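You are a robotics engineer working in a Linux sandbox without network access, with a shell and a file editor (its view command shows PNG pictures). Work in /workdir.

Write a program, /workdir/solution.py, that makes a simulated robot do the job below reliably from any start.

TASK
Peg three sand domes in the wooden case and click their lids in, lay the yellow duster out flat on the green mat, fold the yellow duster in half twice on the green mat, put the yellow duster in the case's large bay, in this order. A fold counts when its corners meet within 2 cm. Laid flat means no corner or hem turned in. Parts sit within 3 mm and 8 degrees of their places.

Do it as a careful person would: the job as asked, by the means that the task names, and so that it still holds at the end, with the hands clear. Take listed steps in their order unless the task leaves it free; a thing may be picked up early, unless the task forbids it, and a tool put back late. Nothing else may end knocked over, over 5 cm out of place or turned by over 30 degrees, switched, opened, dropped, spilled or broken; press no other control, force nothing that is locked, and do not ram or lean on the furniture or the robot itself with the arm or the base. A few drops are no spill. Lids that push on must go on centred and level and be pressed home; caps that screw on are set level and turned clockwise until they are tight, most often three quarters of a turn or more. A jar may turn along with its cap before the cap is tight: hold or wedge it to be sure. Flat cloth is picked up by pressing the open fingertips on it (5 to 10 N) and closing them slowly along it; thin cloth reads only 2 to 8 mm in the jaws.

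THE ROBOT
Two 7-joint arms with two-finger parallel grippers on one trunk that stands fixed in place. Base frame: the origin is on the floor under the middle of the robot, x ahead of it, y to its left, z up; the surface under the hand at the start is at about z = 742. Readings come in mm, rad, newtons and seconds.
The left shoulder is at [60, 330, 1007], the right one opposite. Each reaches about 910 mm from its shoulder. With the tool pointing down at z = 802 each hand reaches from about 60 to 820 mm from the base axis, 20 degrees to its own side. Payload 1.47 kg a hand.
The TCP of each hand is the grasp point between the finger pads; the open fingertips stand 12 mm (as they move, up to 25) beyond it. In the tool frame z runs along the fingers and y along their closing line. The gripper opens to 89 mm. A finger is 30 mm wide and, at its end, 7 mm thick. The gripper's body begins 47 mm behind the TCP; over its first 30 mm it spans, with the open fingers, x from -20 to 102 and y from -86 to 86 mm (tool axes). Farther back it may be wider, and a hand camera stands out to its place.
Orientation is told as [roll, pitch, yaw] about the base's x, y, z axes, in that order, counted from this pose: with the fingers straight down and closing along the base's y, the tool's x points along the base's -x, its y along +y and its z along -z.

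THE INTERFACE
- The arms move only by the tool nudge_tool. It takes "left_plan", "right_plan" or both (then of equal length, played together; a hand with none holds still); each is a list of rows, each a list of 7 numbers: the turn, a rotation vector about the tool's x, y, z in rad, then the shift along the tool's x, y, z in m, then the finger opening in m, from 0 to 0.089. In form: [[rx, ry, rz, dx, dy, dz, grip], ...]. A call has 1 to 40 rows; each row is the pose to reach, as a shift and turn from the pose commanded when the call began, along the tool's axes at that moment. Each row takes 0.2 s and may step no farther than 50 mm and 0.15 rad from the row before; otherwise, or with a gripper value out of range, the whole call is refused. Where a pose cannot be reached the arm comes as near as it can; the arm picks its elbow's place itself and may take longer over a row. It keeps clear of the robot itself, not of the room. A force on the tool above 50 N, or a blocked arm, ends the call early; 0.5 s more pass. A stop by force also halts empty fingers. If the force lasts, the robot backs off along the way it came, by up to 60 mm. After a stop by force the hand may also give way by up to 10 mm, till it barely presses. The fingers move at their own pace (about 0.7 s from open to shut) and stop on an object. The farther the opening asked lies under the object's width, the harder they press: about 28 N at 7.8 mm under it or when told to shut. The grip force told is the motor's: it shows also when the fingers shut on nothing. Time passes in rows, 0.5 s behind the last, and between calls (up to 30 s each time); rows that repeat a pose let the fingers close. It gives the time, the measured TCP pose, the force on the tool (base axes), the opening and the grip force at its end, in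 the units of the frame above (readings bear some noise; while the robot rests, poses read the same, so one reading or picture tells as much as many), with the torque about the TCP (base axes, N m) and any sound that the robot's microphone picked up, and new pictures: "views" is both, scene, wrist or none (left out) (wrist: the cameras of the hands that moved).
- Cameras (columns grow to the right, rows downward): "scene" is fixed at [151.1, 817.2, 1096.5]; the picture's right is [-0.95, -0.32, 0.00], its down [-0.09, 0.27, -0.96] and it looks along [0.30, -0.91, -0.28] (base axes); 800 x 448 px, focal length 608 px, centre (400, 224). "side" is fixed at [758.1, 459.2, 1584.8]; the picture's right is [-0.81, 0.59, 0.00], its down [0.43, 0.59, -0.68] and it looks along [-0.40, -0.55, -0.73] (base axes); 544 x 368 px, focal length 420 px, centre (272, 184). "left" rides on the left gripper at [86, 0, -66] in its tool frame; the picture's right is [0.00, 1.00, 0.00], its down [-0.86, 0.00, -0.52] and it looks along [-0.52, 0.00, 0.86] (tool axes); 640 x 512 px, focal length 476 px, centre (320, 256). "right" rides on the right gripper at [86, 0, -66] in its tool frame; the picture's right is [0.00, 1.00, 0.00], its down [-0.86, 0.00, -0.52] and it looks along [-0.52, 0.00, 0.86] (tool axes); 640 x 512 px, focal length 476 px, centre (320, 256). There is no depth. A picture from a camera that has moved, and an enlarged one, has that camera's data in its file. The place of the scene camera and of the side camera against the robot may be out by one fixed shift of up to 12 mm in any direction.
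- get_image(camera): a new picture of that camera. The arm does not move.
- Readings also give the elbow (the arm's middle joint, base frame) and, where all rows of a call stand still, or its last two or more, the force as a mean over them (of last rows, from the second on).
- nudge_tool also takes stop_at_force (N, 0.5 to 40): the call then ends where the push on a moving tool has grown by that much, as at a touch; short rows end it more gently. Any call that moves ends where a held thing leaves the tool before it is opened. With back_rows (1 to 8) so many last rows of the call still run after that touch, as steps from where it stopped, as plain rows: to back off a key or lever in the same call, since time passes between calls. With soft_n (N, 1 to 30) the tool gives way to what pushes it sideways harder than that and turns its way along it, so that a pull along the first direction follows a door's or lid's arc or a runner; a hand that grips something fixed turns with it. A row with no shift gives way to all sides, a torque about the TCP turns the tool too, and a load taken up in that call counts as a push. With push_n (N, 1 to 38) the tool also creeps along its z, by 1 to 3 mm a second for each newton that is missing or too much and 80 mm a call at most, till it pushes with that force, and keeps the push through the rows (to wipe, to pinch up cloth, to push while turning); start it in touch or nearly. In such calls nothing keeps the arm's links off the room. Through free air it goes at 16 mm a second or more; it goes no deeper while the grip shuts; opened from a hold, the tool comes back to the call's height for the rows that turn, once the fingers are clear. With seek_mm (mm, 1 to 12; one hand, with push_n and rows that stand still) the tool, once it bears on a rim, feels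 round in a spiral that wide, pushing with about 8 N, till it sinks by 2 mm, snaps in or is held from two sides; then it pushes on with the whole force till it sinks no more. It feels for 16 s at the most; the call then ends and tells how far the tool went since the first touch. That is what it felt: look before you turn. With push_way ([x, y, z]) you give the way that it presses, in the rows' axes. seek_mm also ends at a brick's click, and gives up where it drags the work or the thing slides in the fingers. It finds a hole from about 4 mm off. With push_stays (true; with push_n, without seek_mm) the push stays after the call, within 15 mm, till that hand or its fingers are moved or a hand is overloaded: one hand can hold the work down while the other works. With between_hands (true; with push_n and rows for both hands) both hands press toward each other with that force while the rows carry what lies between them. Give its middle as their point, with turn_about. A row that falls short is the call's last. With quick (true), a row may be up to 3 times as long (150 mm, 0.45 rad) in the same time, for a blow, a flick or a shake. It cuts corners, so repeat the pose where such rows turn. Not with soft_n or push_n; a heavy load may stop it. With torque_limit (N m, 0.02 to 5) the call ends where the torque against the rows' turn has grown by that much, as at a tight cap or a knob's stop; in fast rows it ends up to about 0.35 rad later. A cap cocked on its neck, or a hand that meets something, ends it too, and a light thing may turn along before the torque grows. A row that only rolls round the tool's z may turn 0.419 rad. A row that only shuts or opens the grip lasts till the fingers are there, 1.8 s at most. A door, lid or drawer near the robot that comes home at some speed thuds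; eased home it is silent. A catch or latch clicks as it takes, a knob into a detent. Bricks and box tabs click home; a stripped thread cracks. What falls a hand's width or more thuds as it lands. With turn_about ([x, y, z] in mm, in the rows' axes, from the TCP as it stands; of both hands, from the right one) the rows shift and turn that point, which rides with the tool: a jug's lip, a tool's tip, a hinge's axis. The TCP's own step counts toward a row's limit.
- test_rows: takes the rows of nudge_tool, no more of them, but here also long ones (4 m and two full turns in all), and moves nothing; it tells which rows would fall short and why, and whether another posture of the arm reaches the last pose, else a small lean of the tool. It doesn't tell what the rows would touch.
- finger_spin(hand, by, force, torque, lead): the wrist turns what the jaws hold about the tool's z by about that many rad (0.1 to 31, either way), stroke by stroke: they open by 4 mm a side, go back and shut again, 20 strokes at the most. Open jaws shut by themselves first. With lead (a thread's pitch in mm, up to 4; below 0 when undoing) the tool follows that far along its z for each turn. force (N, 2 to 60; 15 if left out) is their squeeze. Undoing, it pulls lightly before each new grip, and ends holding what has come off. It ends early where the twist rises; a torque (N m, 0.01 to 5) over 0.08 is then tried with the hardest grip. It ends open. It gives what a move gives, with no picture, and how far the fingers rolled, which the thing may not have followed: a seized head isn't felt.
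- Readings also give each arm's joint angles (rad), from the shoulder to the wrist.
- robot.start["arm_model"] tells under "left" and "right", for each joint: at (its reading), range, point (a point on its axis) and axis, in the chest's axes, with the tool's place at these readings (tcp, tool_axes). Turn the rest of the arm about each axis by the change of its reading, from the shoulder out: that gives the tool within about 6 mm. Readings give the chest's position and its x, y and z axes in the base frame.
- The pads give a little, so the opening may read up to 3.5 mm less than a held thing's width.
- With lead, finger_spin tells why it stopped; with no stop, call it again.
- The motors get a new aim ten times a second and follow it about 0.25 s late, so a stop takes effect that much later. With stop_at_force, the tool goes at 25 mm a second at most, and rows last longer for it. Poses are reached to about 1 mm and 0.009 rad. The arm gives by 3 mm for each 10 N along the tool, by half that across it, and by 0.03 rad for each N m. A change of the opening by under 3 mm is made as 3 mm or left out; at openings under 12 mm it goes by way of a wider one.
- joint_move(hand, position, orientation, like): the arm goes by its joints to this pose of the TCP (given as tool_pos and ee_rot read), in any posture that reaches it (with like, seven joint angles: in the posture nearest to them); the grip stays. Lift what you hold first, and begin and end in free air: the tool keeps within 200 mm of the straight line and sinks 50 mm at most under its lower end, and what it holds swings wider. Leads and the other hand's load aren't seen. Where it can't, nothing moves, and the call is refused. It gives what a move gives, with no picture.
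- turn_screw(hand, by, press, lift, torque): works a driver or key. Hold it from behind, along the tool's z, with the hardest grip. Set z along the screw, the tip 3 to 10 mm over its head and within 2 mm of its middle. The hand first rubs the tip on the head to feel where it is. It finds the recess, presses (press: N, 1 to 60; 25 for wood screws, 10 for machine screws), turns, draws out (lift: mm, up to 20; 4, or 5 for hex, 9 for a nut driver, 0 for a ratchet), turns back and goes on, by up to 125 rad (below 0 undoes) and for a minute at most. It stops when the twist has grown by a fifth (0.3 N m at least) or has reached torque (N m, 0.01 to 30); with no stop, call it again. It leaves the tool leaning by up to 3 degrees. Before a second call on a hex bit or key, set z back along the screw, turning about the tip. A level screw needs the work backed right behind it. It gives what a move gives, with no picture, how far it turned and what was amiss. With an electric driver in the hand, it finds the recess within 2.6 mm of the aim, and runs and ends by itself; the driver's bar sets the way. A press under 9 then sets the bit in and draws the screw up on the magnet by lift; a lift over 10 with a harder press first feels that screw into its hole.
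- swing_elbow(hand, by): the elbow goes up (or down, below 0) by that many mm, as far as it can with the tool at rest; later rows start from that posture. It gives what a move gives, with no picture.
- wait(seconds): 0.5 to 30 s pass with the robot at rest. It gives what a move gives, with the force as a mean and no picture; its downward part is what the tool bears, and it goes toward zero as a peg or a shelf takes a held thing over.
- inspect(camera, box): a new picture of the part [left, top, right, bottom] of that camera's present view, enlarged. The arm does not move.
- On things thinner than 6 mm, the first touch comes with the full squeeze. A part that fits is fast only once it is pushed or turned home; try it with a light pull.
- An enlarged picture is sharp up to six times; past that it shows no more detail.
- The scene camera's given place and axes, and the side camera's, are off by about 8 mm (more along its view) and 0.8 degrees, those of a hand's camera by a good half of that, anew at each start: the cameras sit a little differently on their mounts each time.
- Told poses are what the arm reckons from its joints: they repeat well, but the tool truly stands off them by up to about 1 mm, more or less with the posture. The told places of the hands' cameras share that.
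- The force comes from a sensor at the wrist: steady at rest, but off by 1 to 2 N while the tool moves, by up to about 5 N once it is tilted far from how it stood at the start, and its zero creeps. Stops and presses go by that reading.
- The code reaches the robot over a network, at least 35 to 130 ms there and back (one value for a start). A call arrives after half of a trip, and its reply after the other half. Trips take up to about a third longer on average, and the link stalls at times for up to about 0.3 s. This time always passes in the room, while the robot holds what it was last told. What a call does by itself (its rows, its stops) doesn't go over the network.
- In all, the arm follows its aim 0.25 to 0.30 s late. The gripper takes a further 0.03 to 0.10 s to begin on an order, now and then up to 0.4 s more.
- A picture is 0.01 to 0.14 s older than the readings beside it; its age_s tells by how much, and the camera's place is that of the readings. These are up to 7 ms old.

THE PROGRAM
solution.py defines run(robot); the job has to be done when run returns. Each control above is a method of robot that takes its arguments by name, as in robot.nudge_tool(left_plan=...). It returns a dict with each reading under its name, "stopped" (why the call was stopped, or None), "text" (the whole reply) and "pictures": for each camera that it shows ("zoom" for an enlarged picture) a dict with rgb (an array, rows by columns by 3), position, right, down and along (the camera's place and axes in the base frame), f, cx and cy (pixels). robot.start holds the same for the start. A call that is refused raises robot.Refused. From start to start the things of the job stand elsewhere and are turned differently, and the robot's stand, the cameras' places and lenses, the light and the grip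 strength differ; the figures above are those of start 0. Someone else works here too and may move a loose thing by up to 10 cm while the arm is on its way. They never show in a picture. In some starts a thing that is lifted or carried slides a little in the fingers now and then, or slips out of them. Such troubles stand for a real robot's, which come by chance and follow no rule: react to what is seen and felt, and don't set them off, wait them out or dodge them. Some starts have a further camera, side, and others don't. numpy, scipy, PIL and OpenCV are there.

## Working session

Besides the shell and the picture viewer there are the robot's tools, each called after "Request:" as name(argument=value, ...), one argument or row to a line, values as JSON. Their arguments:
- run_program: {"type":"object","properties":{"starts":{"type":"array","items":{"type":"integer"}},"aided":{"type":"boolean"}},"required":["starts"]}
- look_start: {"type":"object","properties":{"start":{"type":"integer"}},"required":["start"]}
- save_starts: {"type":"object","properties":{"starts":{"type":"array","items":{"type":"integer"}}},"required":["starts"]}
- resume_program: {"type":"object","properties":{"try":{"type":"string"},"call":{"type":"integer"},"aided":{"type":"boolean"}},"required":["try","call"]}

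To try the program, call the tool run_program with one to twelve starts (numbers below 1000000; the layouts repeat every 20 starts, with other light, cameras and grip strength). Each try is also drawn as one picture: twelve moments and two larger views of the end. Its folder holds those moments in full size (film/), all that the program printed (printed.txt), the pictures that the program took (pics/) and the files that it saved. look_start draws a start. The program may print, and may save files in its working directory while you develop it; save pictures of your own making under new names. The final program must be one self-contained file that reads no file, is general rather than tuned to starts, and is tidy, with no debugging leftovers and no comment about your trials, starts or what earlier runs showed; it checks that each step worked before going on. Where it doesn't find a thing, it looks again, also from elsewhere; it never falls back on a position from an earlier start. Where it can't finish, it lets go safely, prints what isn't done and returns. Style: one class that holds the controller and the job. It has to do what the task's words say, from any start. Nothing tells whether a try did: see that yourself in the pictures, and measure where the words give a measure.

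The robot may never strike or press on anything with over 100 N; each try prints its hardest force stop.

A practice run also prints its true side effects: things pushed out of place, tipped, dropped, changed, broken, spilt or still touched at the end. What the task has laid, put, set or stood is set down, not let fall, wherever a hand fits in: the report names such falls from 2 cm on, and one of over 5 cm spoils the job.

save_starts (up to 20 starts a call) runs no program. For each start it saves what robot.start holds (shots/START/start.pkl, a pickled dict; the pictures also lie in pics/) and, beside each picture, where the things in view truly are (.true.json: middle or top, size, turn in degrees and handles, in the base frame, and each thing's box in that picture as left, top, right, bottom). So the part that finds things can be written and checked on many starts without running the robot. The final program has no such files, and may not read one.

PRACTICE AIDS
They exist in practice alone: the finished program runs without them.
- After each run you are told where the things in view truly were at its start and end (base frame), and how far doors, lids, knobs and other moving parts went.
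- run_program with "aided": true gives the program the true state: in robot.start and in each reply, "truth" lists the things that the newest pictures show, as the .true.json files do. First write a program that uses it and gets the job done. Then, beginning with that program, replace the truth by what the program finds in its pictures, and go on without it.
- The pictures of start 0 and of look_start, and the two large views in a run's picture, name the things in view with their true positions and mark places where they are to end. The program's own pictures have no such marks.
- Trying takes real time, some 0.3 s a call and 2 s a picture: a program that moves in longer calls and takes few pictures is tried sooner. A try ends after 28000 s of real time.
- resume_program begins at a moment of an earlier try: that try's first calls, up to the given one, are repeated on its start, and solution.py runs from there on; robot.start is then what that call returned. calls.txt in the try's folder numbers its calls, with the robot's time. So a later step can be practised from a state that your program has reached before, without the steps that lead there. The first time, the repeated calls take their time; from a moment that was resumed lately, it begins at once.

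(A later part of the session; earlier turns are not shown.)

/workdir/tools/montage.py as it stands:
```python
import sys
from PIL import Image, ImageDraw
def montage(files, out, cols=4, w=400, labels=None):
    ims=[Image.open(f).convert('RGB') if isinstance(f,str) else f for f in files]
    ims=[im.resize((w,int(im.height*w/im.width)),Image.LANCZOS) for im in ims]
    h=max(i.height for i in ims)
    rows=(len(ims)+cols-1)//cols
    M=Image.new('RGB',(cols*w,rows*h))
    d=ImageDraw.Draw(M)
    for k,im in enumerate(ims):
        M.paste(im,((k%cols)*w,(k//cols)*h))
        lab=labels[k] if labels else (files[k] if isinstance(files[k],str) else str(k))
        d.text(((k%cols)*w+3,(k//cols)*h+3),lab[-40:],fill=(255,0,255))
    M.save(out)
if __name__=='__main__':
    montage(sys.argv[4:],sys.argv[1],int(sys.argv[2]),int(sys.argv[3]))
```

```bash
cd /workdir; cat src/e_cloth.py
```

```text
    # ------------------------------------------------------------------ the duster: looking and pinching

    def rest_pose(self, hand):
        side = 1 if hand == 'left' else -1
        place = np.array([480.0, self.case[1] + 290 if side > 0 else max(self.wall + 230, self.case[1] - 400), 1040.0])
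        return place, np.array([self.easy_yaw(hand, place), 0, 0]), 89

    def find_duster(self, name='top'):
        """Looks down on the mat beside the case, and again from elsewhere until the whole duster shows."""
        over = np.array([self.near_x + 180, self.case[1] - 305])
        for attempt in range(5):
            pose = self.view_pose('right', at(over, TABLE), 560, -1.5 * np.pi)
            self.travel({'left': self.rest_pose('left'), 'right': (*pose, 89)}, 860)
            for h in HANDS:
                self.tidy_arm(h)
            self.open_wide('right')
            shape = self.duster_shape(self.picture('right', name))
            self.cloth_truth()  #dbg
            if shape is not None and shape.cut is None:
                return shape
            self.log('look again', None if shape is None else shape.cut)  #dbg
            aim = shape.cut if shape is not None else self.case[:2] + [100 * attempt - 100, -100]
            over = over + unit(aim - over) * 90
        raise Trouble('the duster is not to be seen whole')

    @staticmethod
    def spot(xy, ridge, inward, opening=40, play=0.0, lean=0.0, cant=0.0, least=1.8, anchored=False, spread=False):
        """A place to pinch: the way its ridge will run (give or take play), the way into the cloth, the hand's lean
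        along the ridge and into the cloth, and the least thickness to expect. Anchored, the inner finger stays put;
        with spread the ridge is smoothed out afterwards."""
        return SimpleNamespace(xy=xy, ridge=ridge, inward=inward, opening=opening, play=play, lean=lean, cant=cant,
                               least=least, anchored=anchored, spread=spread, shut=xy + anchored * inward * opening / 2)

    def pinch_poses(self, hand, spot):
        """The ways in which a hand can stand on a spot with its fingers' faces along the spot's ridge."""
        found = []
        easy = self.easy_yaw(hand, spot.xy)
        tips = UP * tip_length(spot.opening)
        fingers = tips + [[x, s * (spot.opening / 2 + y), z] for x in (-16, 16) for s in (-1, 1) for y, z in ((8, 0), (20, -25))]
        for half_turn, off in itertools.product((0, 1, -1), (0, 0.25, -0.25, 0.5, -0.5, 0.8, -0.8, 1.2, -1.2, 1.57)):
            if abs(off) <= spot.play:
                yaw = easy + wrap(spot.ridge - easy, np.pi) + half_turn * np.pi + off
                cant = spot.cant * spot.inward
                pose = self.best_pose(hand, at(spot.xy, TABLE), yaw, cant + spot.lean * heading(spot.ridge + off),
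                                      cant + np.outer(np.arange(-12, 16) * -0.05, heading(yaw)))
                pose.cost = 2 * pose.cost + abs(off) + 0.15 * abs(yaw - easy)
                axes = axes_of(pose.attitude)
                pose.place = pose.place + axes @ (FINGERTIP - tips)
                outer = pose.place + fingers @ axes.T
                if pose.lack < 6 and (self.ground(outer[:, :2], 6) <= np.maximum(outer[:, 2], TABLE)).all():
                    found.append(pose)
        return sorted(found, key=lambda pose: pose.cost)[:5]

    def hover(self, openings, ways, clear=45):
        """Brings the hands over the first poses of their ways, ready to follow them."""
        self.travel({h: (*self.free_pose(h, way[0].place + UP * clear, way[0].attitude), openings[h]) for h, way in ways.items()}, 850)
        for h, way in ways.items():
            self.mind_elbow(h, [(pose.place, pose.attitude) for pose in way] + [(way[-1].place + UP * 60, way[-1].attitude)])

    def gather(self, poses, openings, drifts):
        """Presses the open fingertips down at these poses, shuts them slowly and lifts them a little. Meanwhile each
        hand moves by its drift times the way of a finger."""
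        hands = list(poses)
        self.play({h: [(pose.place + UP * 25, pose.attitude, openings[h]), (pose.place + UP * 5, None, None)]
                   for h, pose in poses.items()}, step=25)
        self.shift(hands, 0, push_n=8, hold=3)
        self.say('press', hands)  #dbg
        steps = int(max(openings[h] for h in hands) // 9)
        self.play({h: [(self.place[h] + drifts[h] * (openings[h] - w) / 2, None, w)
                       for w in np.linspace(openings[h], 12, steps)[1:]] for h in hands}, hold=1, push_n=8)
        stalled = hands
        for rise, drift in ((self.mode['rise'], 5), (3, 0), (3, 0)):
            self.play({h: [(self.place[h] + UP * rise + drifts[h] * drift, None, 7), (None, None, None), (None, None, 0)] for h in stalled})
            self.say('shut', stalled)  #dbg
            stalled = [h for h in stalled if self.read(h, 'finger_force') < 14 and self.read(h, 'width') > 5]
            if not stalled:
                break
        self.lift(hands, 25)
        self.say('lifted', hands)  #dbg

    def pinch(self, spots, ways, clear=45, tries=3):
        """Pinches up a ridge of cloth at each spot; a hand that misses tries again, wider and farther in."""
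        hands = list(spots)
        self.hover({h: spots[h].opening for h in hands}, ways, clear)
        for h, spot in spots.items():
            spot.outer = -np.sign(axes_of(ways[h][0].attitude)[:2, 1] @ spot.inward)
        for attempt in range(tries):
            self.gather({h: SimpleNamespace(place=ways[h][0].place + at(spots[h].inward * 4 * attempt, 0), attitude=ways[h][0].attitude)
                         for h in hands}, {h: min(spots[h].opening + 8 * attempt, 88) for h in hands},
                        {h: -self.outward(h, spots[h]) * spots[h].anchored for h in hands})
            hands = [h for h in hands if self.read(h, 'width') < 1.8]
            if not hands:
                return
            self.log('MISS', hands)  #dbg
            thin = {h: spots[h] for h in hands if self.holds(h)}
            if thin:
                self.shift(thin, -UP * 24, step=13)
                self.spread(thin)
        raise Trouble('a pinch missed')

    def outward(self, hand, spot):
        return axes_of(self.attitude[hand])[:, 1] * spot.outer

    def lift(self, hands, by):
        """Raises the hands, also where something slips from them on the way."""
        try:
            self.shift(hands, UP * by, step=15)
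        except Trouble as trouble:
            if 'left the tool' not in str(trouble):
                raise

    def holds(self, hand):
        return self.grip[hand] < 5 and self.read(hand, 'width') > 0.6

    def spread(self, spots):
        """Undoes pinches: the fingers press and open, the outer one alone where the spot is to be spread outward."""
        self.shift(spots, 0, push_n=4, hold=3)
        self.play({h: [(self.place[h] + self.outward(h, spot) * spot.spread * w / 2, None, w)
                       for w in np.linspace(14, min(spot.opening + 8, 89), 4)] for h, spot in spots.items()}, hold=1, push_n=4)

    def release(self, spots, onward):
        """Lets go of cloth that lies: ridges are spread out, or else tipped over in the way of the drag."""
        spread = {h: spot for h, spot in spots.items() if spot.spread}
        rest = {h: spot for h, spot in spots.items() if not spot.spread}
        self.play({h: [(self.place[h] - UP * 10 - self.outward(h, spot) * self.mode['tuck'] * spot.spread, None, None)]
                   for h, spot in spots.items()}, step=7)
        if spread:
            self.spread(spread)
        if rest:
            self.play({h: [(None, None, 20), (self.place[h] + UP * 6, None, None),
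                           (self.place[h] + at(onward * spot.opening * 0.55, 9), None, None)] for h, spot in rest.items()}, step=14)
        if self.mode['film']: self.true_corners('open'); [self.zoom(h, self.fingertip(h), 50, 'open') for h in spots]  #dbg
        self.lift(list(spots), 45)

    def let_go(self):
        """Lays whatever cloth the hands still hold on the middle of the mat, opens them and lifts them clear."""
        holding = [h for h in HANDS if self.holds(h)]
        if len(holding) == 1 and self.fingertip(holding[0])[2] > TABLE + 120:
            other = HANDS[holding[0] == 'left']
            self.travel({other: self.rest_pose(other)}, 860)
            above = at([self.near_x + 170, self.left_y - 130], self.fingertip(holding[0])[2])
            pose = self.best_pose(holding[0], above, self.attitude[holding[0]][0])
            self.play({holding[0]: [(pose.place, pose.attitude, None)]}, step=35)
        for h in holding:
            tip = self.fingertip(h)
            pose = self.best_pose(h, at(tip, self.ground(tip[:2], 25) + 25), self.attitude[h][0])
            self.play({h: [(pose.place, pose.attitude, None)]}, step=35)
        for h in holding:
            self.shift([h], 0, grip=30, hold=1)
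            self.lift([h], 45)

    # ------------------------------------------------------------------ the duster: laying

    def lay_by_one(self, spot):
        """Hangs the duster from one spot and drags it out on the mat, so that a corner trails on the left.
        Gives the place where the hand let go, or None if the spot is out of reach."""
        start, end = np.array([self.near_x + 50, self.left_y - 15]), np.array([self.near_x + 290, self.left_y - 360])
        best = None
        for pose in self.pinch_poses('right', spot):
            yaw = pose.attitude[0]
            turn = np.clip(self.easy_yaw('right', end) - yaw, -1, 1)
            way = [self.best_pose('right', tip, yaw + turn * s) for s, tip in
                   ((0.2, at(spot.xy, TABLE + 230)), (1, at(start, TABLE + 455)),
                    (1, at((start + end) / 2, TABLE + 230)), (1, at(end, TABLE + 18)))]
            cost = pose.cost + sum(p.cost for p in way) / 4
            if max(p.lack for p in way) < 15 and (best is None or cost < best[0]):
                best = cost, pose, way
        if best is None:
            return None
        _, pose, way = best
        self.pinch({'right': spot}, {'right': [pose] + way}, clear=90)
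        self.play({'right': [(p.place, p.attitude, None) for p in way[:2]]}, hold=2)
        self.play({'right': [(p.place, p.attitude, None) for p in way[2:]]}, step=38)
        self.say('laid', ['right'])  #dbg
        self.release({'right': spot}, unit(end - start))
        return end

    @staticmethod
    def lay(middle, angle, drag, length, longest=0.0, from_left=False, floor=TABLE, lean=0.0, clear=0.0):
        """Where a two-handed lay ends, the way it is dragged, and the length that hangs below the hands."""
        return SimpleNamespace(middle=np.asarray(middle, float), angle=angle, drag=np.asarray(drag, float), length=length,
                               longest=longest, from_left=from_left, floor=floor, lean=lean, clear=clear)

    @staticmethod
    def stations(held, lay, span):
        """The stations from the pinch up to where the cloth hangs, and from there down to where it lies."""
        middle, angle = (held['left'] + held['right']) / 2, bearing(held['left'] - held['right'])
        turn = wrap(lay.angle - angle)
        end = lay.middle - heading(lay.angle) * (span / 2 if lay.from_left else 0)
        hang = end - lay.drag * (lay.length + (10 if lay.clear else 30))
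        top = lay.floor + lay.length + 22 + lay.clear
        up = [(middle + (hang - middle) * onward ** 2, angle + turn * onward, TABLE + 25 + (top - TABLE - 25) * rise, turn * onward)
              for onward, rise in (((0, 0.6), (0.2, 1), (0.7, 1), (1, 1)) if lay.clear else ((0.25, 0.34), (0.5, 0.68), (0.75, 1), (1, 1)))]
        down = [(hang + (end - hang) * s, angle + turn, lay.floor + height, turn) for s, height in
                ((0, lay.length + 22), (0.33, lay.length * 0.7), (0.66, lay.length * 0.36), (0.9, 28), (1, 13))]
        return up, down

    def pair_way(self, yaws, stations, span, lean):
        """Both hands' poses at stations (middle, direction from right to left, height, turn from the pinch)."""
        way = {}
        for h, sign in zip(HANDS, (1, -1)):
            if h in yaws:
                way[h] = [self.best_pose(h, at(middle + sign * heading(angle) * span / 2, z), yaws[h] + turn,
                                         -sign * lean * heading(angle)) for middle, angle, z, turn in stations]
        return way

    def plan_pair(self, spots, lay=None):
        """Chooses how two hands stand on their spots so that both can follow the whole lay; None if they cannot."""
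        held = {h: spots[h].shut for h in HANDS}
        near = norm(held['left'] - held['right'])
        choices = {}
        for h in HANDS:
            choices[h] = []
            for pose in self.pinch_poses(h, spots[h]):
                way = [pose]
                for part, span in enumerate((near, max(near, lay.longest - 8)) if lay else ()):
                    way += self.pair_way({h: pose.attitude[0]}, self.stations(held, lay, span)[part], span, lay.lean)[h]
                if max(p.lack for p in way) < 15:
                    choices[h].append((pose.cost + np.mean([p.cost for p in way]), way))
        best = None
        for (left_cost, left), (right_cost, right) in itertools.product(*choices.values()):
            gap = min(self.arms_gap(a, b) for a, b in zip(left, right))
            cost = left_cost + right_cost + max(20 - gap, 0) / 20
            if gap > -10 and (best is None or cost < best.cost):
                best = SimpleNamespace(cost=cost, gap=gap, spots=spots, lay=lay, ways={'left': left, 'right': right})
        return best

    def lay_by_two(self, plan, slack=1.0):
        """Pinches, hangs the duster taut between the hands and drags it down onto its place."""
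        spots, lay = plan.spots, plan.lay
        self.log('plan cost %.2f gap %.0f' % (plan.cost, plan.gap))  #dbg
        self.pinch(spots, plan.ways)
        yaws = {h: plan.ways[h][0].attitude[0] for h in HANDS}
        held = {h: self.fingertip(h)[:2] for h in HANDS}
        span = norm(held['left'] - held['right']) - slack

        def follow(stations, **options):
            way = self.pair_way(yaws, stations, span, lay.lean)
            self.play({h: [(p.place, p.attitude, None) for p in way[h]] for h in HANDS}, **options)
            if not all(self.holds(h) for h in HANDS):
                raise Trouble('the duster slipped')

        up = self.stations(held, lay, max(span, lay.longest - 40))[0]
        follow(up, step=40, hold=1)
        self.say('up', HANDS)  #dbg
        if lay.longest > span:
            slack, span = span, lay.longest
            follow(up[-1:], stop_at_force=2.5)
            self.say('taut from %.0f to %.0f' % (slack, norm(self.fingertip('left') - self.fingertip('right'))), HANDS)  #dbg
            span = max(slack, norm(self.fingertip('left') - self.fingertip('right')) - 8)
        down = self.stations(held, lay, span)[1]
        follow(down[:1], hold=2)
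        if self.mode['film']: self.picture('left', 'hang'); self.picture('right', 'hang'); self.cloth_truth()  #dbg
        follow(down[1:], step=32)
        self.say('laid', HANDS)  #dbg
        self.release(spots, lay.drag)

    def both_ways(self, a, b):
        """Two places as (left hand's, right hand's), the likelier order first."""
        middle = (a.point + b.point) / 2
        across = perp(sum(unit(middle - self.shoulder[h][:2]) for h in HANDS))
        return [(a, b), (b, a)][::1 if (a.point - b.point) @ across > 0 else -1]

    # ------------------------------------------------------------------ the duster: unfolding

    def tip_near(self, shape, index):
        """The outline's tip at this index, or a blunt one made there."""
        point = shape.line[index]
        near = [t for t in shape.tips if norm(t.point - point) < 22]
        if not near:
            near = [SimpleNamespace(index=index, point=point, real=0.0, blunt=10.0, inward=unit(shape.centre - point))]
            shape.tips += near
        return min(near, key=lambda t: norm(t.point - point))

    def plan_ends(self, shape, head):
        """A lay by the corner that trailed behind one hand and by the duster's other end."""
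        first = self.tip_near(shape, np.argmax(norm(shape.line - head)))
        last = self.tip_near(shape, np.argmax(norm(shape.line - first.point)))
        for left, right in self.both_ways(first, last):
            across = unit(left.point - right.point)
            spots = {h: self.spot(t.point + unit(t.inward + s * across) * 28, bearing(across), s * across, play=1.57)
                     for h, t, s in (('left', left, -1), ('right', right, 1))}
            plan = self.plan_pair(spots, self.lay([self.near_x + 25, self.left_y - 20], np.pi / 2, [-1, 0], 0.92 * SIDE,
                                                  1.35 * SIDE, from_left=True))
            if plan:
                plan.likely = [(np.array([1, 0]), 1.0)] + [
                    (unit([-0.3, s]), 0.8 if t is first else 0.35) for t, s in ((left, 1), (right, -1))]
                return plan
        return None

    def plan_hem(self, shape, likely):
        """A lay by two neighbouring corners. The outline's tips may be where a fold meets a hem; likely tells in
        which ways the last lay has put true corners outermost, and how surely."""
        openness = np.clip((shape.area / DUSTER.prod() - 0.5) / 0.3, 0.25, 0.8)
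        known = [(self.tip_near(shape, np.argmax(shape.line @ way)), value) for way, value in likely]
        for tip in shape.tips:
            tip.trust = max([openness * tip.real] + [value + 0.3 * tip.real for t, value in known if t is tip])
        found = []
        for a, b in itertools.permutations(shape.tips, 2):
            between = np.roll(shape.line, -a.index, 0)[:(b.index - a.index) % len(shape.line)]
            chord = norm(b.point - a.point)
            if 0.6 * SIDE < chord < 1.12 * SIDE and 2 * len(between) < 1.4 * chord:
                bow = abs(cross(between - a.point, unit(b.point - a.point))).max()
                found.append((a.trust + b.trust - bow / 80 - max(abs(chord - 0.97 * SIDE) - 20, 0) / 100, a, b))
        for score, a, b in sorted(found, key=lambda f: -f[0]):
            self.log('hem', np.round(a.point), np.round(b.point), round(score, 2), round(a.real, 1), round(b.real, 1))  #dbg
            inward = perp(unit(b.point - a.point))
            plans = [self.plan_drag(left, right, inward) for left, right in self.both_ways(a, b) if score > 0.7]
            if any(plans):
                return min(filter(None, plans), key=lambda plan: plan.cost + 0.5 * plan.lay.drag[0])
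        return None

    def plan_drag(self, left, right, inward):
        """A lay with the hem ahead and the same face up: turned over, the duster would keep its hem folded back."""
        across = unit(left.point - right.point)
        onward = np.sign(cross(across, inward))
        spots = {'left': self.corner_spot(left, -across, inward), 'right': self.corner_spot(right, across, inward)}
        x = self.near_x + 15 if onward < 0 else max(self.near_x - 25, self.mat[0] + 20) + SIDE + 15
        plan = self.plan_pair(spots, self.lay([x, self.left_y - SIDE / 2 - 8], np.pi / 2, [onward, 0], SIDE - 15, SIDE - 20))
        if plan:
            plan.likely = [(unit([-onward, s]), 0.7) for s in (0.8, -0.8)] + [
                (unit([onward, s]), min(0.4, 0.4 * tip.trust)) for tip, s in ((left, 1), (right, -1))]
        return plan

    def corner_spot(self, tip, along, inward):
        kind, w = self.mode['ridge'], self.mode['opening']
        if tip.real > 0.5 and kind == 'across':
            return self.spot(tip.corner + along * (10 + w / 2) + inward * 15, bearing(inward), along, w, play=0.5, anchored=True, spread=True)
        if tip.real > 0.5 and kind == 'along':
            return self.spot(tip.corner + along * 17 + inward * (10 + w / 2), bearing(along), inward, w, play=0.5, spread=True)
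        if tip.real > 0.5:
            into = unit(along + inward)
            return self.spot(tip.corner + into * (17 + w / 2), bearing(perp(into)), into, w, play=0.8, anchored=True, spread=True)
        into = unit(2 * tip.inward + inward + along)
        return self.spot(tip.point + into * 32, bearing(perp(into)), into, play=1.2, anchored=True, spread=True)

    def single_spots(self, shape):
        """Spots to hang the duster from: the outline's far tips, then any part of its rim."""
        for tip in sorted(shape.tips, key=lambda t: -norm(t.point - shape.centre) * self.random.uniform(0.6, 1)):
            yield self.spot(tip.point + tip.inward * 26, bearing(tip.inward), tip.inward, play=1.57)
        for point in sorted(shape.line[::15], key=lambda p: norm(p - [450, self.left_y - 150])):
            inward = unit(shape.centre - point)
            yield self.spot(point + inward * 26, bearing(inward), inward, play=1.57)

    def pull_hem(self, square, way):
        """Presses two fingertips on the corners of the hem that faces this way, and draws them outward and apart."""
        k = int(np.argmax((square.corners + np.roll(square.corners, -1, 0)) @ way))
        corners = np.roll(square.corners, -k, 0)
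        inward = perp(unit(corners[1] - corners[0]))
        ends = [SimpleNamespace(point=p, blunt=b) for p, b in zip(corners[:2], np.roll(square.blunt, -k))]
        left, right = self.both_ways(*ends)[0]
        across = unit(left.point - right.point)
        spots = {h: self.spot(end.point + unit(inward - s * across) * (17 + end.blunt), bearing(inward), inward, 0, play=0.8)
                 for h, end, s in (('left', left, 1), ('right', right, -1))}
        plan = self.plan_pair(spots)
        if plan is None:
            return False
        room = corners[:2, 0].min() - self.near_x + 5 if way[0] < 0 else self.near_x + 410 - corners[:2, 0].max()
        onward = -inward * np.clip(room, 0, 75)
        apart = across * (max(square.sides[k - 2] - square.sides[k], 0) + left.blunt + right.blunt + 8) / 2
        for h, s in zip(HANDS, (1, -1)):
            attitude = plan.ways[h][0].attitude
            plan.ways[h].append(self.best_pose(h, at(spots[h].xy + onward + s * apart, TABLE), attitude[0], attitude[1:],
                                               np.outer(np.arange(-15, 16) * 0.05, heading(attitude[0]))))
        self.hover(dict.fromkeys(HANDS, 0), plan.ways)
        self.play({h: [(start.place + UP * 5, start.attitude, None)] for h, (start, _) in plan.ways.items()}, step=22)
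        self.shift(HANDS, 0, push_n=4, hold=3)
        self.say('press', HANDS)  #dbg
        self.play({h: [(self.place[h] + end.place - start.place, end.attitude, None)] for h, (start, end) in plan.ways.items()},
                  step=12, hold=1, push_n=4)
        self.say('pulled', HANDS)  #dbg
        self.lift(HANDS, 45)
        return True

    @staticmethod
    def flaw(square):
        """By how many mm the outline falls short of that of a flat rectangle."""
        if square is None:
            return np.inf
        return max(square.wavy, square.blunt.max() - 2, abs(square.sides[:2] - square.sides[2:]).max() / 2, square.skew / 5,
                   DUSTER.sum() + 4 - square.sides.sum() / 2)

    def flatten(self):
        """Works the duster open by turns of hanging and dragging it, then smooths it; gives its outline."""
        head, likely, pulls, tries = None, [], [1, -1], 0
        for _ in range(self.mode['rounds']):
            try:
                shape = self.find_duster()
                square = self.square_of(shape)
                flaw = self.flaw(square)
                self.log('ROUND after %.0f' % flaw, 'area', round(shape.area), square and ('sides', np.round(square.sides).tolist(), 'wavy', round(square.wavy), 'blunt', np.round(square.blunt).tolist(), 'skew', round(square.skew)))  #dbg
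                if flaw < 7:
                    return square
                if pulls and flaw < (15 if pulls[0] < 0 else 55) + 10 and self.pull_hem(square, np.array([pulls.pop(0), 0])):
                    self.log('DO pull')  #dbg
                    continue
                tries = 0 if shape.area > 0.7 * DUSTER.prod() else tries
                if head is not None:
                    plan, slack = self.plan_ends(shape, head), 25
                else:
                    plan, slack = self.plan_hem(shape, likely) if tries < 3 else None, 4
                self.log('DO', 'one' if plan is None else 'hem%+d' % plan.lay.drag[0] if head is None else 'ends')  #dbg
                head, likely, pulls = None, [], []
                if plan:
                    tries += 1
                    self.lay_by_two(plan, slack)
                    likely, pulls = plan.likely, [1, -1] if plan.lay.drag[0] < 0 else []
                else:
                    tries = 0
                    head = next((end for end in map(self.lay_by_one, self.single_spots(shape)) if end is not None), None)
            except Trouble as trouble:
                self.log('TROUBLE', trouble)  #dbg
                self.let_go()
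        return None
```

Request:
resume_program(
  try="031_start33",
  call=117,
  aided=true,
)

```text
start 33: the program ran to its end; ended at 277 s after 87 calls; force stops 0; side effects: none; picture: runs/038_start33/film.png
truly, at the start (base frame, mm): collared sand dome middle [369.0, 291.0, 768.0], turned 6.0 degrees; collared sand dome middle [368.0, 217.0, 768.0], turned -101.0 degrees; collared sand dome middle [553.0, 291.0, 768.0], turned 117.0 degrees; cast lid middle [561.0, 212.0, 749.0], turned 26.0 degrees; cast lid middle [471.0, 174.0, 748.0], turned -125.0 degrees; cast lid middle [434.0, 319.0, 748.0], turned 56.0 degrees; yellow duster middle [544.0, -340.0, 763.0], its own corners [[526.0, -365.0, 743.0], [427.0, -418.0, 757.0], [511.0, -357.0, 796.0], [676.0, -335.0, 744.0]], 28% lying open; green mat top [691.0, 10.0, 742.0], turned -90.0 degrees; case's large bay top [527.0, 50.0, 748.0], turned -90.0 degrees; dome board middle [455.0, 250.0, 746.0], turned -90.0 degrees; wooden case middle [490.0, 50.0, 754.0], turned -90.0 degrees
truly, at the end (base frame, mm): collared sand dome middle [369.0, 291.0, 768.0], turned 6.0 degrees; collared sand dome middle [368.0, 217.0, 768.0], turned -101.0 degrees; collared sand dome middle [553.0, 291.0, 768.0], turned 117.0 degrees; cast lid middle [561.0, 212.0, 749.0], turned 26.0 degrees; cast lid middle [471.0, 174.0, 748.0], turned -125.0 degrees; cast lid middle [434.0, 319.0, 748.0], turned 56.0 degrees; yellow duster middle [534.0, 53.0, 765.0], its own corners [[605.0, -19.0, 757.0], [558.0, -6.0, 811.0], [607.0, -27.0, 773.0], [602.0, -19.0, 760.0]], 19% lying open; green mat top [691.0, 10.0, 742.0], turned -90.0 degrees; case's large bay top [527.0, 50.0, 748.0],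 turned -90.0 degrees; wooden case middle [490.0, 50.0, 754.0], turned -90.0 degrees; dome board middle [455.0, 250.0, 746.0], turned -90.0 degrees
real 438
```

```bash
cd /workdir; d=$(ls -d runs/038*); ls $d | head -50; grep -v "PIC\|cost\|astride" $d/log.txt | cut -c1-220
```

```text
calls.txt
film
film.png
log.txt
p01_flat_right.json
p01_flat_right.png
p02_astride_left.json
p02_astride_left.png
p03_pinched_left.json
p03_pinched_left.png
p04_astride_right.json
p04_astride_right.png
p05_pinched_right.json
p05_pinched_right.png
p06_leg.png
p07_leg.png
p08_corner_left.json
p08_corner_left.png
p09_corner_right.json
p09_corner_right.png
p10_end_left.json
p10_end_left.png
p11_end_right.json
p11_end_right.png
p12_open_left.json
p12_open_left.png
p13_open_right.json
p13_open_right.png
p14_stroked_left.json
p14_stroked_left.png
p15_stroked_right.json
p15_stroked_right.png
p16_fold2_right.json
p16_fold2_right.png
p17_zoom2_right.json
p17_zoom2_right.png
p18_astride_right.json
p18_astride_right.png
p19_pinched_right.json
p19_pinched_right.png
p20_leg.png
p21_leg.png
p22_leg.png
p23_leg.png
p24_end_right.json
p24_end_right.png
p25_open_right.json
p25_open_right.png
p26_stroked_right.json
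p26_stroked_right.png
 180.1   TRUE corners [[685, -209, 745], [369, -201, 743], [378, -202, 745], [682, -209, 746]] open 0.51 top 754.0 dist [316, 9, 304, 3, 307, 313]
 180.1 SHAPE flat area 52865 ('sides', [318.0, 166.0, 317.0, 167.0], 'wavy', 2, 'blunt', [2.0, 1.0, 3.0, 2.0], 'skew', 2)
 180.1   TRUE before [[685, -209, 3], [369, -201, 1], [378, -202, 3], [682, -209, 4]]
 188.7 corner left 20 66 [ 369. -201.] [ 369. -201.]
 191.8 press l [372.0, -208.2, 762.5] o[-6.94, -0.05, 0.04] F[-1.4, 2.8, 9.0] w66.8 ff3.0
 195.9 shut l [380.3, -216.2, 767.8] o[-6.93, -0.06, 0.04] F[0.2, 0.4, 3.2] w2.1 ff23.4
 197.0 lifted l [379.5, -215.8, 791.1] o[-6.93, -0.06, 0.04] F[0.0, 0.2, -0.5] w2.1 ff23.3
 197.0   TRUE pinched [[678, -204, 3], [375, -218, 11], [389, -223, 40], [674, -205, 4]]
 200.8 corner right 20 66 [ 365. -366.] [ 355. -351.]
 204.2 press r [360.8, -345.9, 763.5] o[-2.38, -0.05, -0.05] F[-1.4, -0.1, 6.6] w62.6 ff0.0
 207.9 shut r [368.5, -338.2, 768.6] o[-2.39, -0.06, -0.05] F[-0.7, 0.5, 0.1] w1.8 ff23.6
 208.9 lifted r [367.9, -338.3, 793.6] o[-2.39, -0.06, -0.05] F[-0.3, 0.6, -0.3] w1.8 ff24.2
 208.9   TRUE pinched [[679, -206, 3], [378, -220, 11], [388, -218, 42], [675, -207, 4]]
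 211.9 leg l [404.4, -220.9, 830.0] o[-6.47, 0.0, -0.4] F[-1.3, -0.8, 0.4] w2.1 ff23.0 | r [401.2, -351.0, 830.9] o[-3.01, 0.05, 0.45] F[-1.1, 1.0, 0.2] w1.8 ff23.7
 214.5 leg l [469.1, -227.7, 879.7] o[-5.68, 0.0, -0.7] F[-2.2, -2.9, 0.8] w2.1 ff21.7 | r [466.4, -347.2, 879.7] o[-3.79, 0.0, 0.7] F[-1.4, 1.7, 0.5] w1.8 ff23.5
 214.5   TRUE leg [[679, -206, 3], [471, -252, 107], [480, -227, 127], [675, -207, 4]]
 217.5 leg l [547.0, -234.1, 885.4] o[-4.89, -0.05, -0.85] F[-2.4, -3.1, 0.9] w1.8 ff21.5 | r [542.0, -341.6, 887.5] o[-4.58, 0.1, 0.8] F[-1.1, 1.4, 0.8] w1.8 ff23.6
 220.4 leg l [620.4, -231.9, 854.1] o[-3.95, 0.0, -0.9] F[-2.7, -2.4, 1.2] w1.8 ff22.2 | r [617.5, -345.7, 855.8] o[-5.52, 0.05, 0.75] F[-1.5, 0.5, 0.4] w1.8 ff23.2
 220.4   TRUE leg [[679, -206, 3], [614, -263, 91], [611, -230, 99], [675, -207, 4]]
 220.4 corners {'left': [688.0, -209.0], 'right': [684.0, -376.0]} {'left': [680.0, -207.0], 'right': [676.0, -375.0]}
 223.9 leg l [655.4, -232.6, 812.7] o[-3.95, 0.15, -0.85] F[-2.6, -2.0, 1.5] w1.8 ff21.9 | r [656.3, -345.7, 813.0] o[-5.52, 0.05, 0.75] F[-1.1, 0.2, -0.1] w1.8 ff24.0
 225.5 leg l [661.3, -233.4, 786.7] o[-3.95, 0.2, -0.8] F[-2.3, -2.0, 2.1] w1.8 ff21.6 | r [664.5, -346.2, 787.0] o[-5.52, 0.05, 0.75] F[-1.3, 0.4, 0.1] w1.8 ff23.9
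 225.5 end l [661.3, -233.4, 786.7] o[-3.95, 0.2, -0.8] F[-2.3, -2.0, 2.1] w1.8 ff21.6 | r [664.5, -346.2, 787.0] o[-5.52, 0.05, 0.75] F[-1.3, 0.4, 0.1] w1.8 ff23.9
 225.5   TRUE end [[679, -206, 3], [662, -262, 18], [654, -231, 31], [676, -207, 5]]
 227.8   TRUE open [[679, -206, 3], [660, -259, 38], [675, -210, 17], [676, -207, 5]]
 230.2   TRUE stroked [[679, -206, 2], [665, -218, 42], [681, -209, 2], [677, -207, 4]]
 237.6   TRUE corners [[679, -206, 744], [666, -215, 782], [682, -209, 744], [677, -207, 745]] open 0.26 top 782.0 dist [41, 41, 5, 2, 4, 39]
 237.6 SHAPE fold2 area 26465 ('sides', [160.0, 166.0, 154.0, 171.0], 'wavy', 8, 'blunt', [2.0, 8.0, 4.0, 3.0], 'skew', 4)
 237.6 GAPS fold2 [[3, 3, 2], [-10, -6, 40], [6, 0, 2], [1, 2, 3]] near [2.0, 39.0, 4.0, 2.0] max 42
 237.6   TRUE before [[679, -206, 2], [666, -215, 40], [682, -209, 2], [677, -207, 3]]
 241.2 corner right 30 84 [ 683. -206.] [ 681. -206.]
 244.7 press r [671.5, -216.4, 757.3] o[-2.36, 0.06, 0.06] F[-2.9, -0.8, 9.1] w84.0 ff8.4
 248.8 shut r [661.2, -222.2, 768.0] o[-2.36, 0.07, 0.06] F[-0.7, 4.2, 7.3] w4.5 ff23.8
 249.9 short right 8.0 0.009 []
 249.9 lifted r [658.2, -226.9, 787.2] o[-2.36, 0.06, 0.05] F[-0.6, 0.4, -0.5] w4.5 ff23.1
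 249.9   TRUE pinched [[666, -222, 31], [644, -253, 72], [669, -218, 44], [665, -219, 28]]
 253.7   TRUE leg [[590, -302, 265], [562, -334, 305], [594, -298, 279], [589, -299, 263]]
 258.6   TRUE leg [[501, 81, 269], [457, 146, 291], [505, 77, 284], [504, 81, 267]]
 261.5   TRUE leg [[511, 69, 190], [469, 136, 211], [515, 65, 205], [514, 69, 187]]
 266.3   TRUE leg [[600, -20, 30], [560, -2, 71], [604, -24, 45], [602, -19, 27]]
 266.3 end r [595.7, -14.2, 787.5] o[-3.93, 0.0, 0.0] F[-0.8, 0.1, -0.2] w3.8 ff22.5
 266.3   TRUE end [[600, -20, 30], [560, -2, 71], [604, -24, 45], [602, -19, 28]]
 269.1   TRUE open [[605, -19, 15], [558, -6, 69], [607, -27, 30], [602, -19, 18]]
 270.4   TRUE stroked [[605, -19, 15], [558, -6, 69], [607, -27, 30], [602, -19, 18]]
 276.4 GAPS bay [[12, -1, 15], [-35, 12, 69], [14, -9, 31], [9, -1, 18]] near [4.0, 65.0, 16.0, 4.0] max 73
```

```bash
cd /workdir/runs/038_start33; python3 ../../tools/montage.py /tmp/m.png 4 480 p03_pinched_left.png p05_pinched_right.png p06_leg.png p07_leg.png p10_end_left.png p11_end_right.png p12_open_left.png p13_open_right.png p14_stroked_left.png p15_stroked_right.png p17_zoom2_right.png p19_pinched_right.png
```

```text
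(no output)
```

View /tmp/m.png

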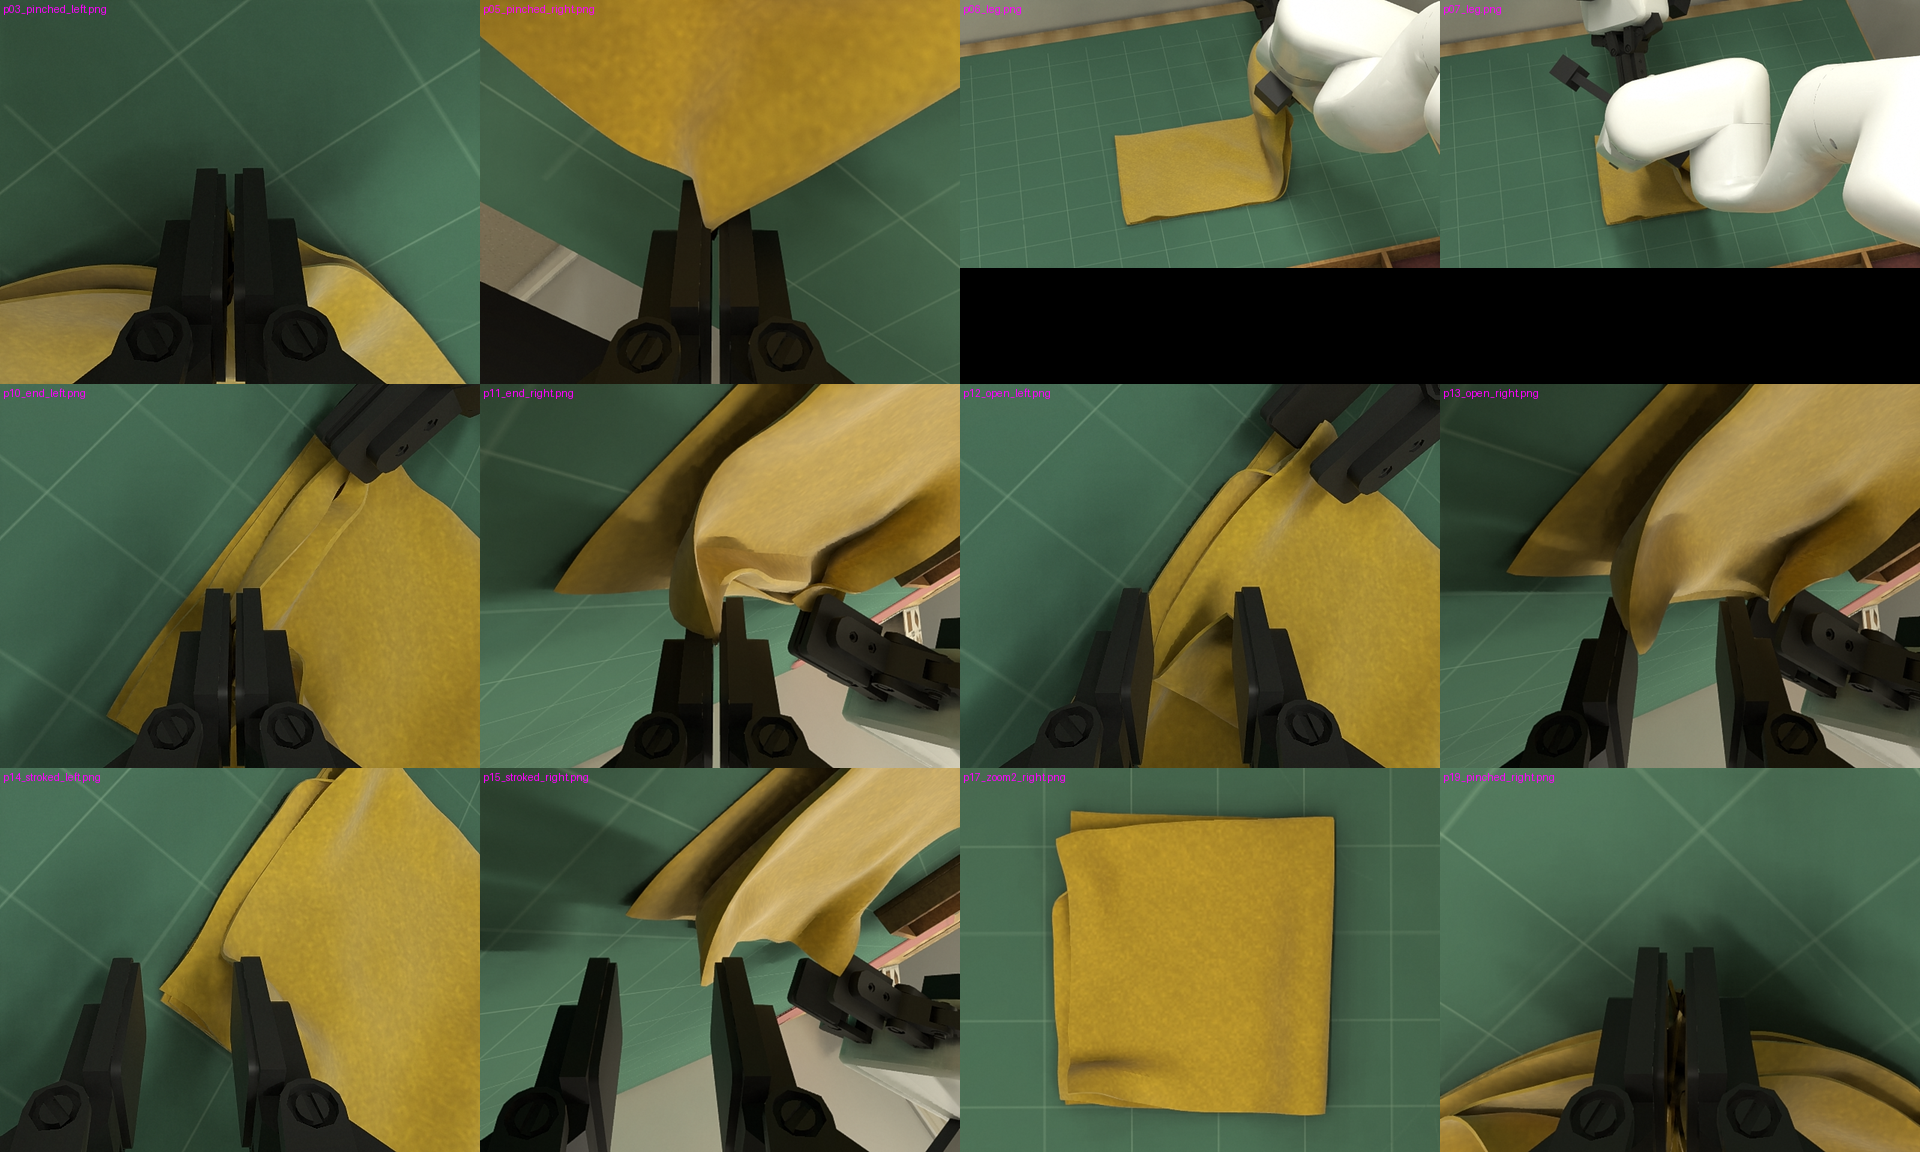

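```bash
cd /workdir/runs/038_start33; ls | tail -8; python3 ../../tools/montage.py /tmp/m.png 4 480 p20_leg.png p21_leg.png p22_leg.png p23_leg.png p24_end_right.png p25_open_right.png p26_stroked_right.png $(ls p2[7-9]*.png p3*.png 2>/dev/null); cat ../../src/z_debug.py; cat ../../src/x_scoop.py ../../src/x_run.py
```

```text
p26_stroked_right.json
p26_stroked_right.png
p27_bay_left.json
p27_bay_left.png
pics
printed.txt
solution.py
track.txt
    def log(self, *a, **k):
        print('%6.1f' % self.reply["t"], *a, flush=True, **k)
    def notes(self):
        return [l[:100] for l in self.reply['text'].split('\n') if not l.startswith(('hardest', 'left_', 'right_', 'chest', 't:', 'truth', 'stops so', 'hardest', 'left joints', 'right joints', 'stopped in'))]
    def say(self, tag, hands):
        self.log(tag, ' | '.join('%s %s o%s F%s w%s ff%s' % (h[0], self.read(h, 'tool_pos').tolist(), np.round(self.attitude[h], 2).tolist(), self.read(h, 'wrist_force').tolist(), self.read(h, 'width'), self.read(h, 'finger_force')) for h in hands), *self.notes())
    def watch(self):
        r = self.reply
        with open('track.txt', 'a') as f:
            f.write(json.dumps({k: (np.asarray(v).tolist() if k != 'text' else [l for l in v.split('\n') if not l.startswith(('left_', 'right_', 'chest', 't:', 'truth'))]) for k, v in r.items() if k not in ('pictures', 'truth')}) + '\n')
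        if r['stopped'] and 'as much as was asked' not in r['stopped']: self.log('STOPPED', r['stopped'], self.notes())
    def keep(self, pic, name):
        self.shots += 1
        name = 'p%02d_%s' % (self.shots, name)
        Image.fromarray(np.asarray(pic['rgb'])).save(name + '.png')
        d = {k: np.asarray(v).tolist() for k, v in pic.items() if k not in ('rgb', 'soft')}; d['truth'] = self.truth; d['t'] = self.reply['t']
        if name.endswith('_right'): self.log('PIC', name)
        json.dump(d, open(name + '.json', 'w'))
    def thing(self, name):
        found = [t for t in self.truth or [] if t['name'] == name]
        return found[0] if found else None
    def cloth_truth(self):
        d = self.thing('yellow duster')
        if d:
            c = np.array(d['own_corners'])
            self.log('  TRUE corners', np.round(c).astype(int).tolist(), 'open', d['lies_open'], 'top', d['top_z'], 'dist', [int(norm(c[i] - c[j])) for i, j in ((0, 1), (1, 2), (2, 3), (3, 0), (0, 2), (1, 3))])


    def tell(self, tag, part):
        near = [t for t in self.truth or [] if t['name'].endswith(part.solid.kind)]
        t = min(near, key=lambda t: norm(t['centre'] - part.centre)) if near else None
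        self.log(tag, part.solid.kind, np.round(part.centre, 1), 'tilt %.1f az %.2f match %.2f score %.0f' % (np.degrees(part.tilt), bearing(part.axis), part.match, part.score), 'true %s %s' % (t['centre'], t['tilt']) if t and tag[:3] in ('top', 'bot') else '')

    def show(self, name):
        shape = self.find_duster(name); q = self.square_of(shape)
        self.log('SHAPE', name, 'area', round(shape.area), q and ('sides', np.round(q.sides).tolist(), 'wavy', round(q.wavy), 'blunt', np.round(q.blunt).tolist(), 'skew', round(q.skew)))
        return q

    def setup(self, name):
        s = self.STATES[name]
        self.mounts = dict(zip(HANDS, np.array(s['cal']).reshape(2, 6)))
        self.mat, self.near_x, self.case = np.array(s['mat']), s['near'], np.array(s['case'])
        self.wall, self.left_y = self.mat[1] - 30, self.case[1] - 170

    def peek(self, aim, half, name, camera='scene'):
        if not hasattr(self, 'fixed'):
            self.fixed = {k: np.array(v) for k, v in self.robot.get_image(camera=camera)['pictures'][camera].items() if k in ('position', 'right', 'down', 'along', 'f', 'cx', 'cy')}
        c = project(self.fixed, aim); size = np.array([1.5, 1]) * half * self.fixed['f'] / norm(aim - self.fixed['position'])
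        c = np.clip(c, size, np.array([800, 448]) - size)
        told = self.robot.inspect(camera=camera, box=[int(v) for v in (*(c - size), *(c + size))])['pictures']['zoom']
        self.shots += 1
        Image.fromarray(np.asarray(told['rgb'])).save('p%02d_%s.png' % (self.shots, name))

    def true_corners(self, tag, name=None):
        self.picture('right', name)
        if name: self.picture('left', name)
        c = np.array(self.thing('yellow duster')['own_corners'])
        self.log('  TRUE', tag, np.round(c - UP * TABLE).astype(int).tolist())
        return c

    def gaps(self, tag):
        d = self.thing('yellow duster')
        if d:
            c = np.array(d['own_corners']); dist = norm(c[:, None] - c)
            self.log('GAPS', tag, np.round(c - [*c[:, :2].mean(0), TABLE]).astype(int).tolist(), 'near', np.round(np.sort(dist, 1)[:, 1]).tolist(), 'max %.0f' % dist.max())

    def fold_test(self, square, stage=0):
        if stage < 1:
            self.fold(square, np.array([0, 1.0]), self.left_y + 5, self.mode['grips1'])
            square = self.show('fold1'); self.gaps('fold1')
        if stage < 2:
            self.fold(square, np.array([-1.0, 0]), -1e4, self.mode['grips2'])
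            square = self.show('fold2'); self.gaps('fold2')
            self.zoom('right', at(square.centre, TABLE), 110, 'zoom2')
        self.stow(square)
        self.travel({'left': (*self.view_pose('left', at(self.case[:2] + [37, 0], TABLE), 400, -1.5 * np.pi), 89), 'right': self.rest_pose('right')}, 860)
        self.picture('left', 'bay'); self.gaps('bay')

    def brief(self, s):
        return s and 'cost %.2f gap %.0f %s' % (s.cost, s.gap, [np.round(a, 2).tolist() for a in s.attitudes.values()])

    MODE = dict(film=True, tuck=5, rise=3, grips2=[(20, 66), (24, 74), (28, 82)], grips4=[(30, 84), (36, 88)], inset=38, short=22, turn=np.pi, lean=0.9, drift=0.35)

    def test(self):
        self.setup('021_start33')
        self.mode = dict(self.MODE)
        self.picture('left')
        self.fold_test(self.show('flat'), 1)


def run(robot):
    import traceback, io, contextlib
    if 'arm_model' not in robot.start:
        print('no model', list(robot.start)); robot.start['arm_model'] = Job.MODEL
    job = Job(robot)
    with open('log.txt', 'w') as f, contextlib.redirect_stdout(f):
        try:
            job.test()
        except Exception:
            print(traceback.format_exc())
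    print('real %.0f' % (time.time() - job.t0))
```

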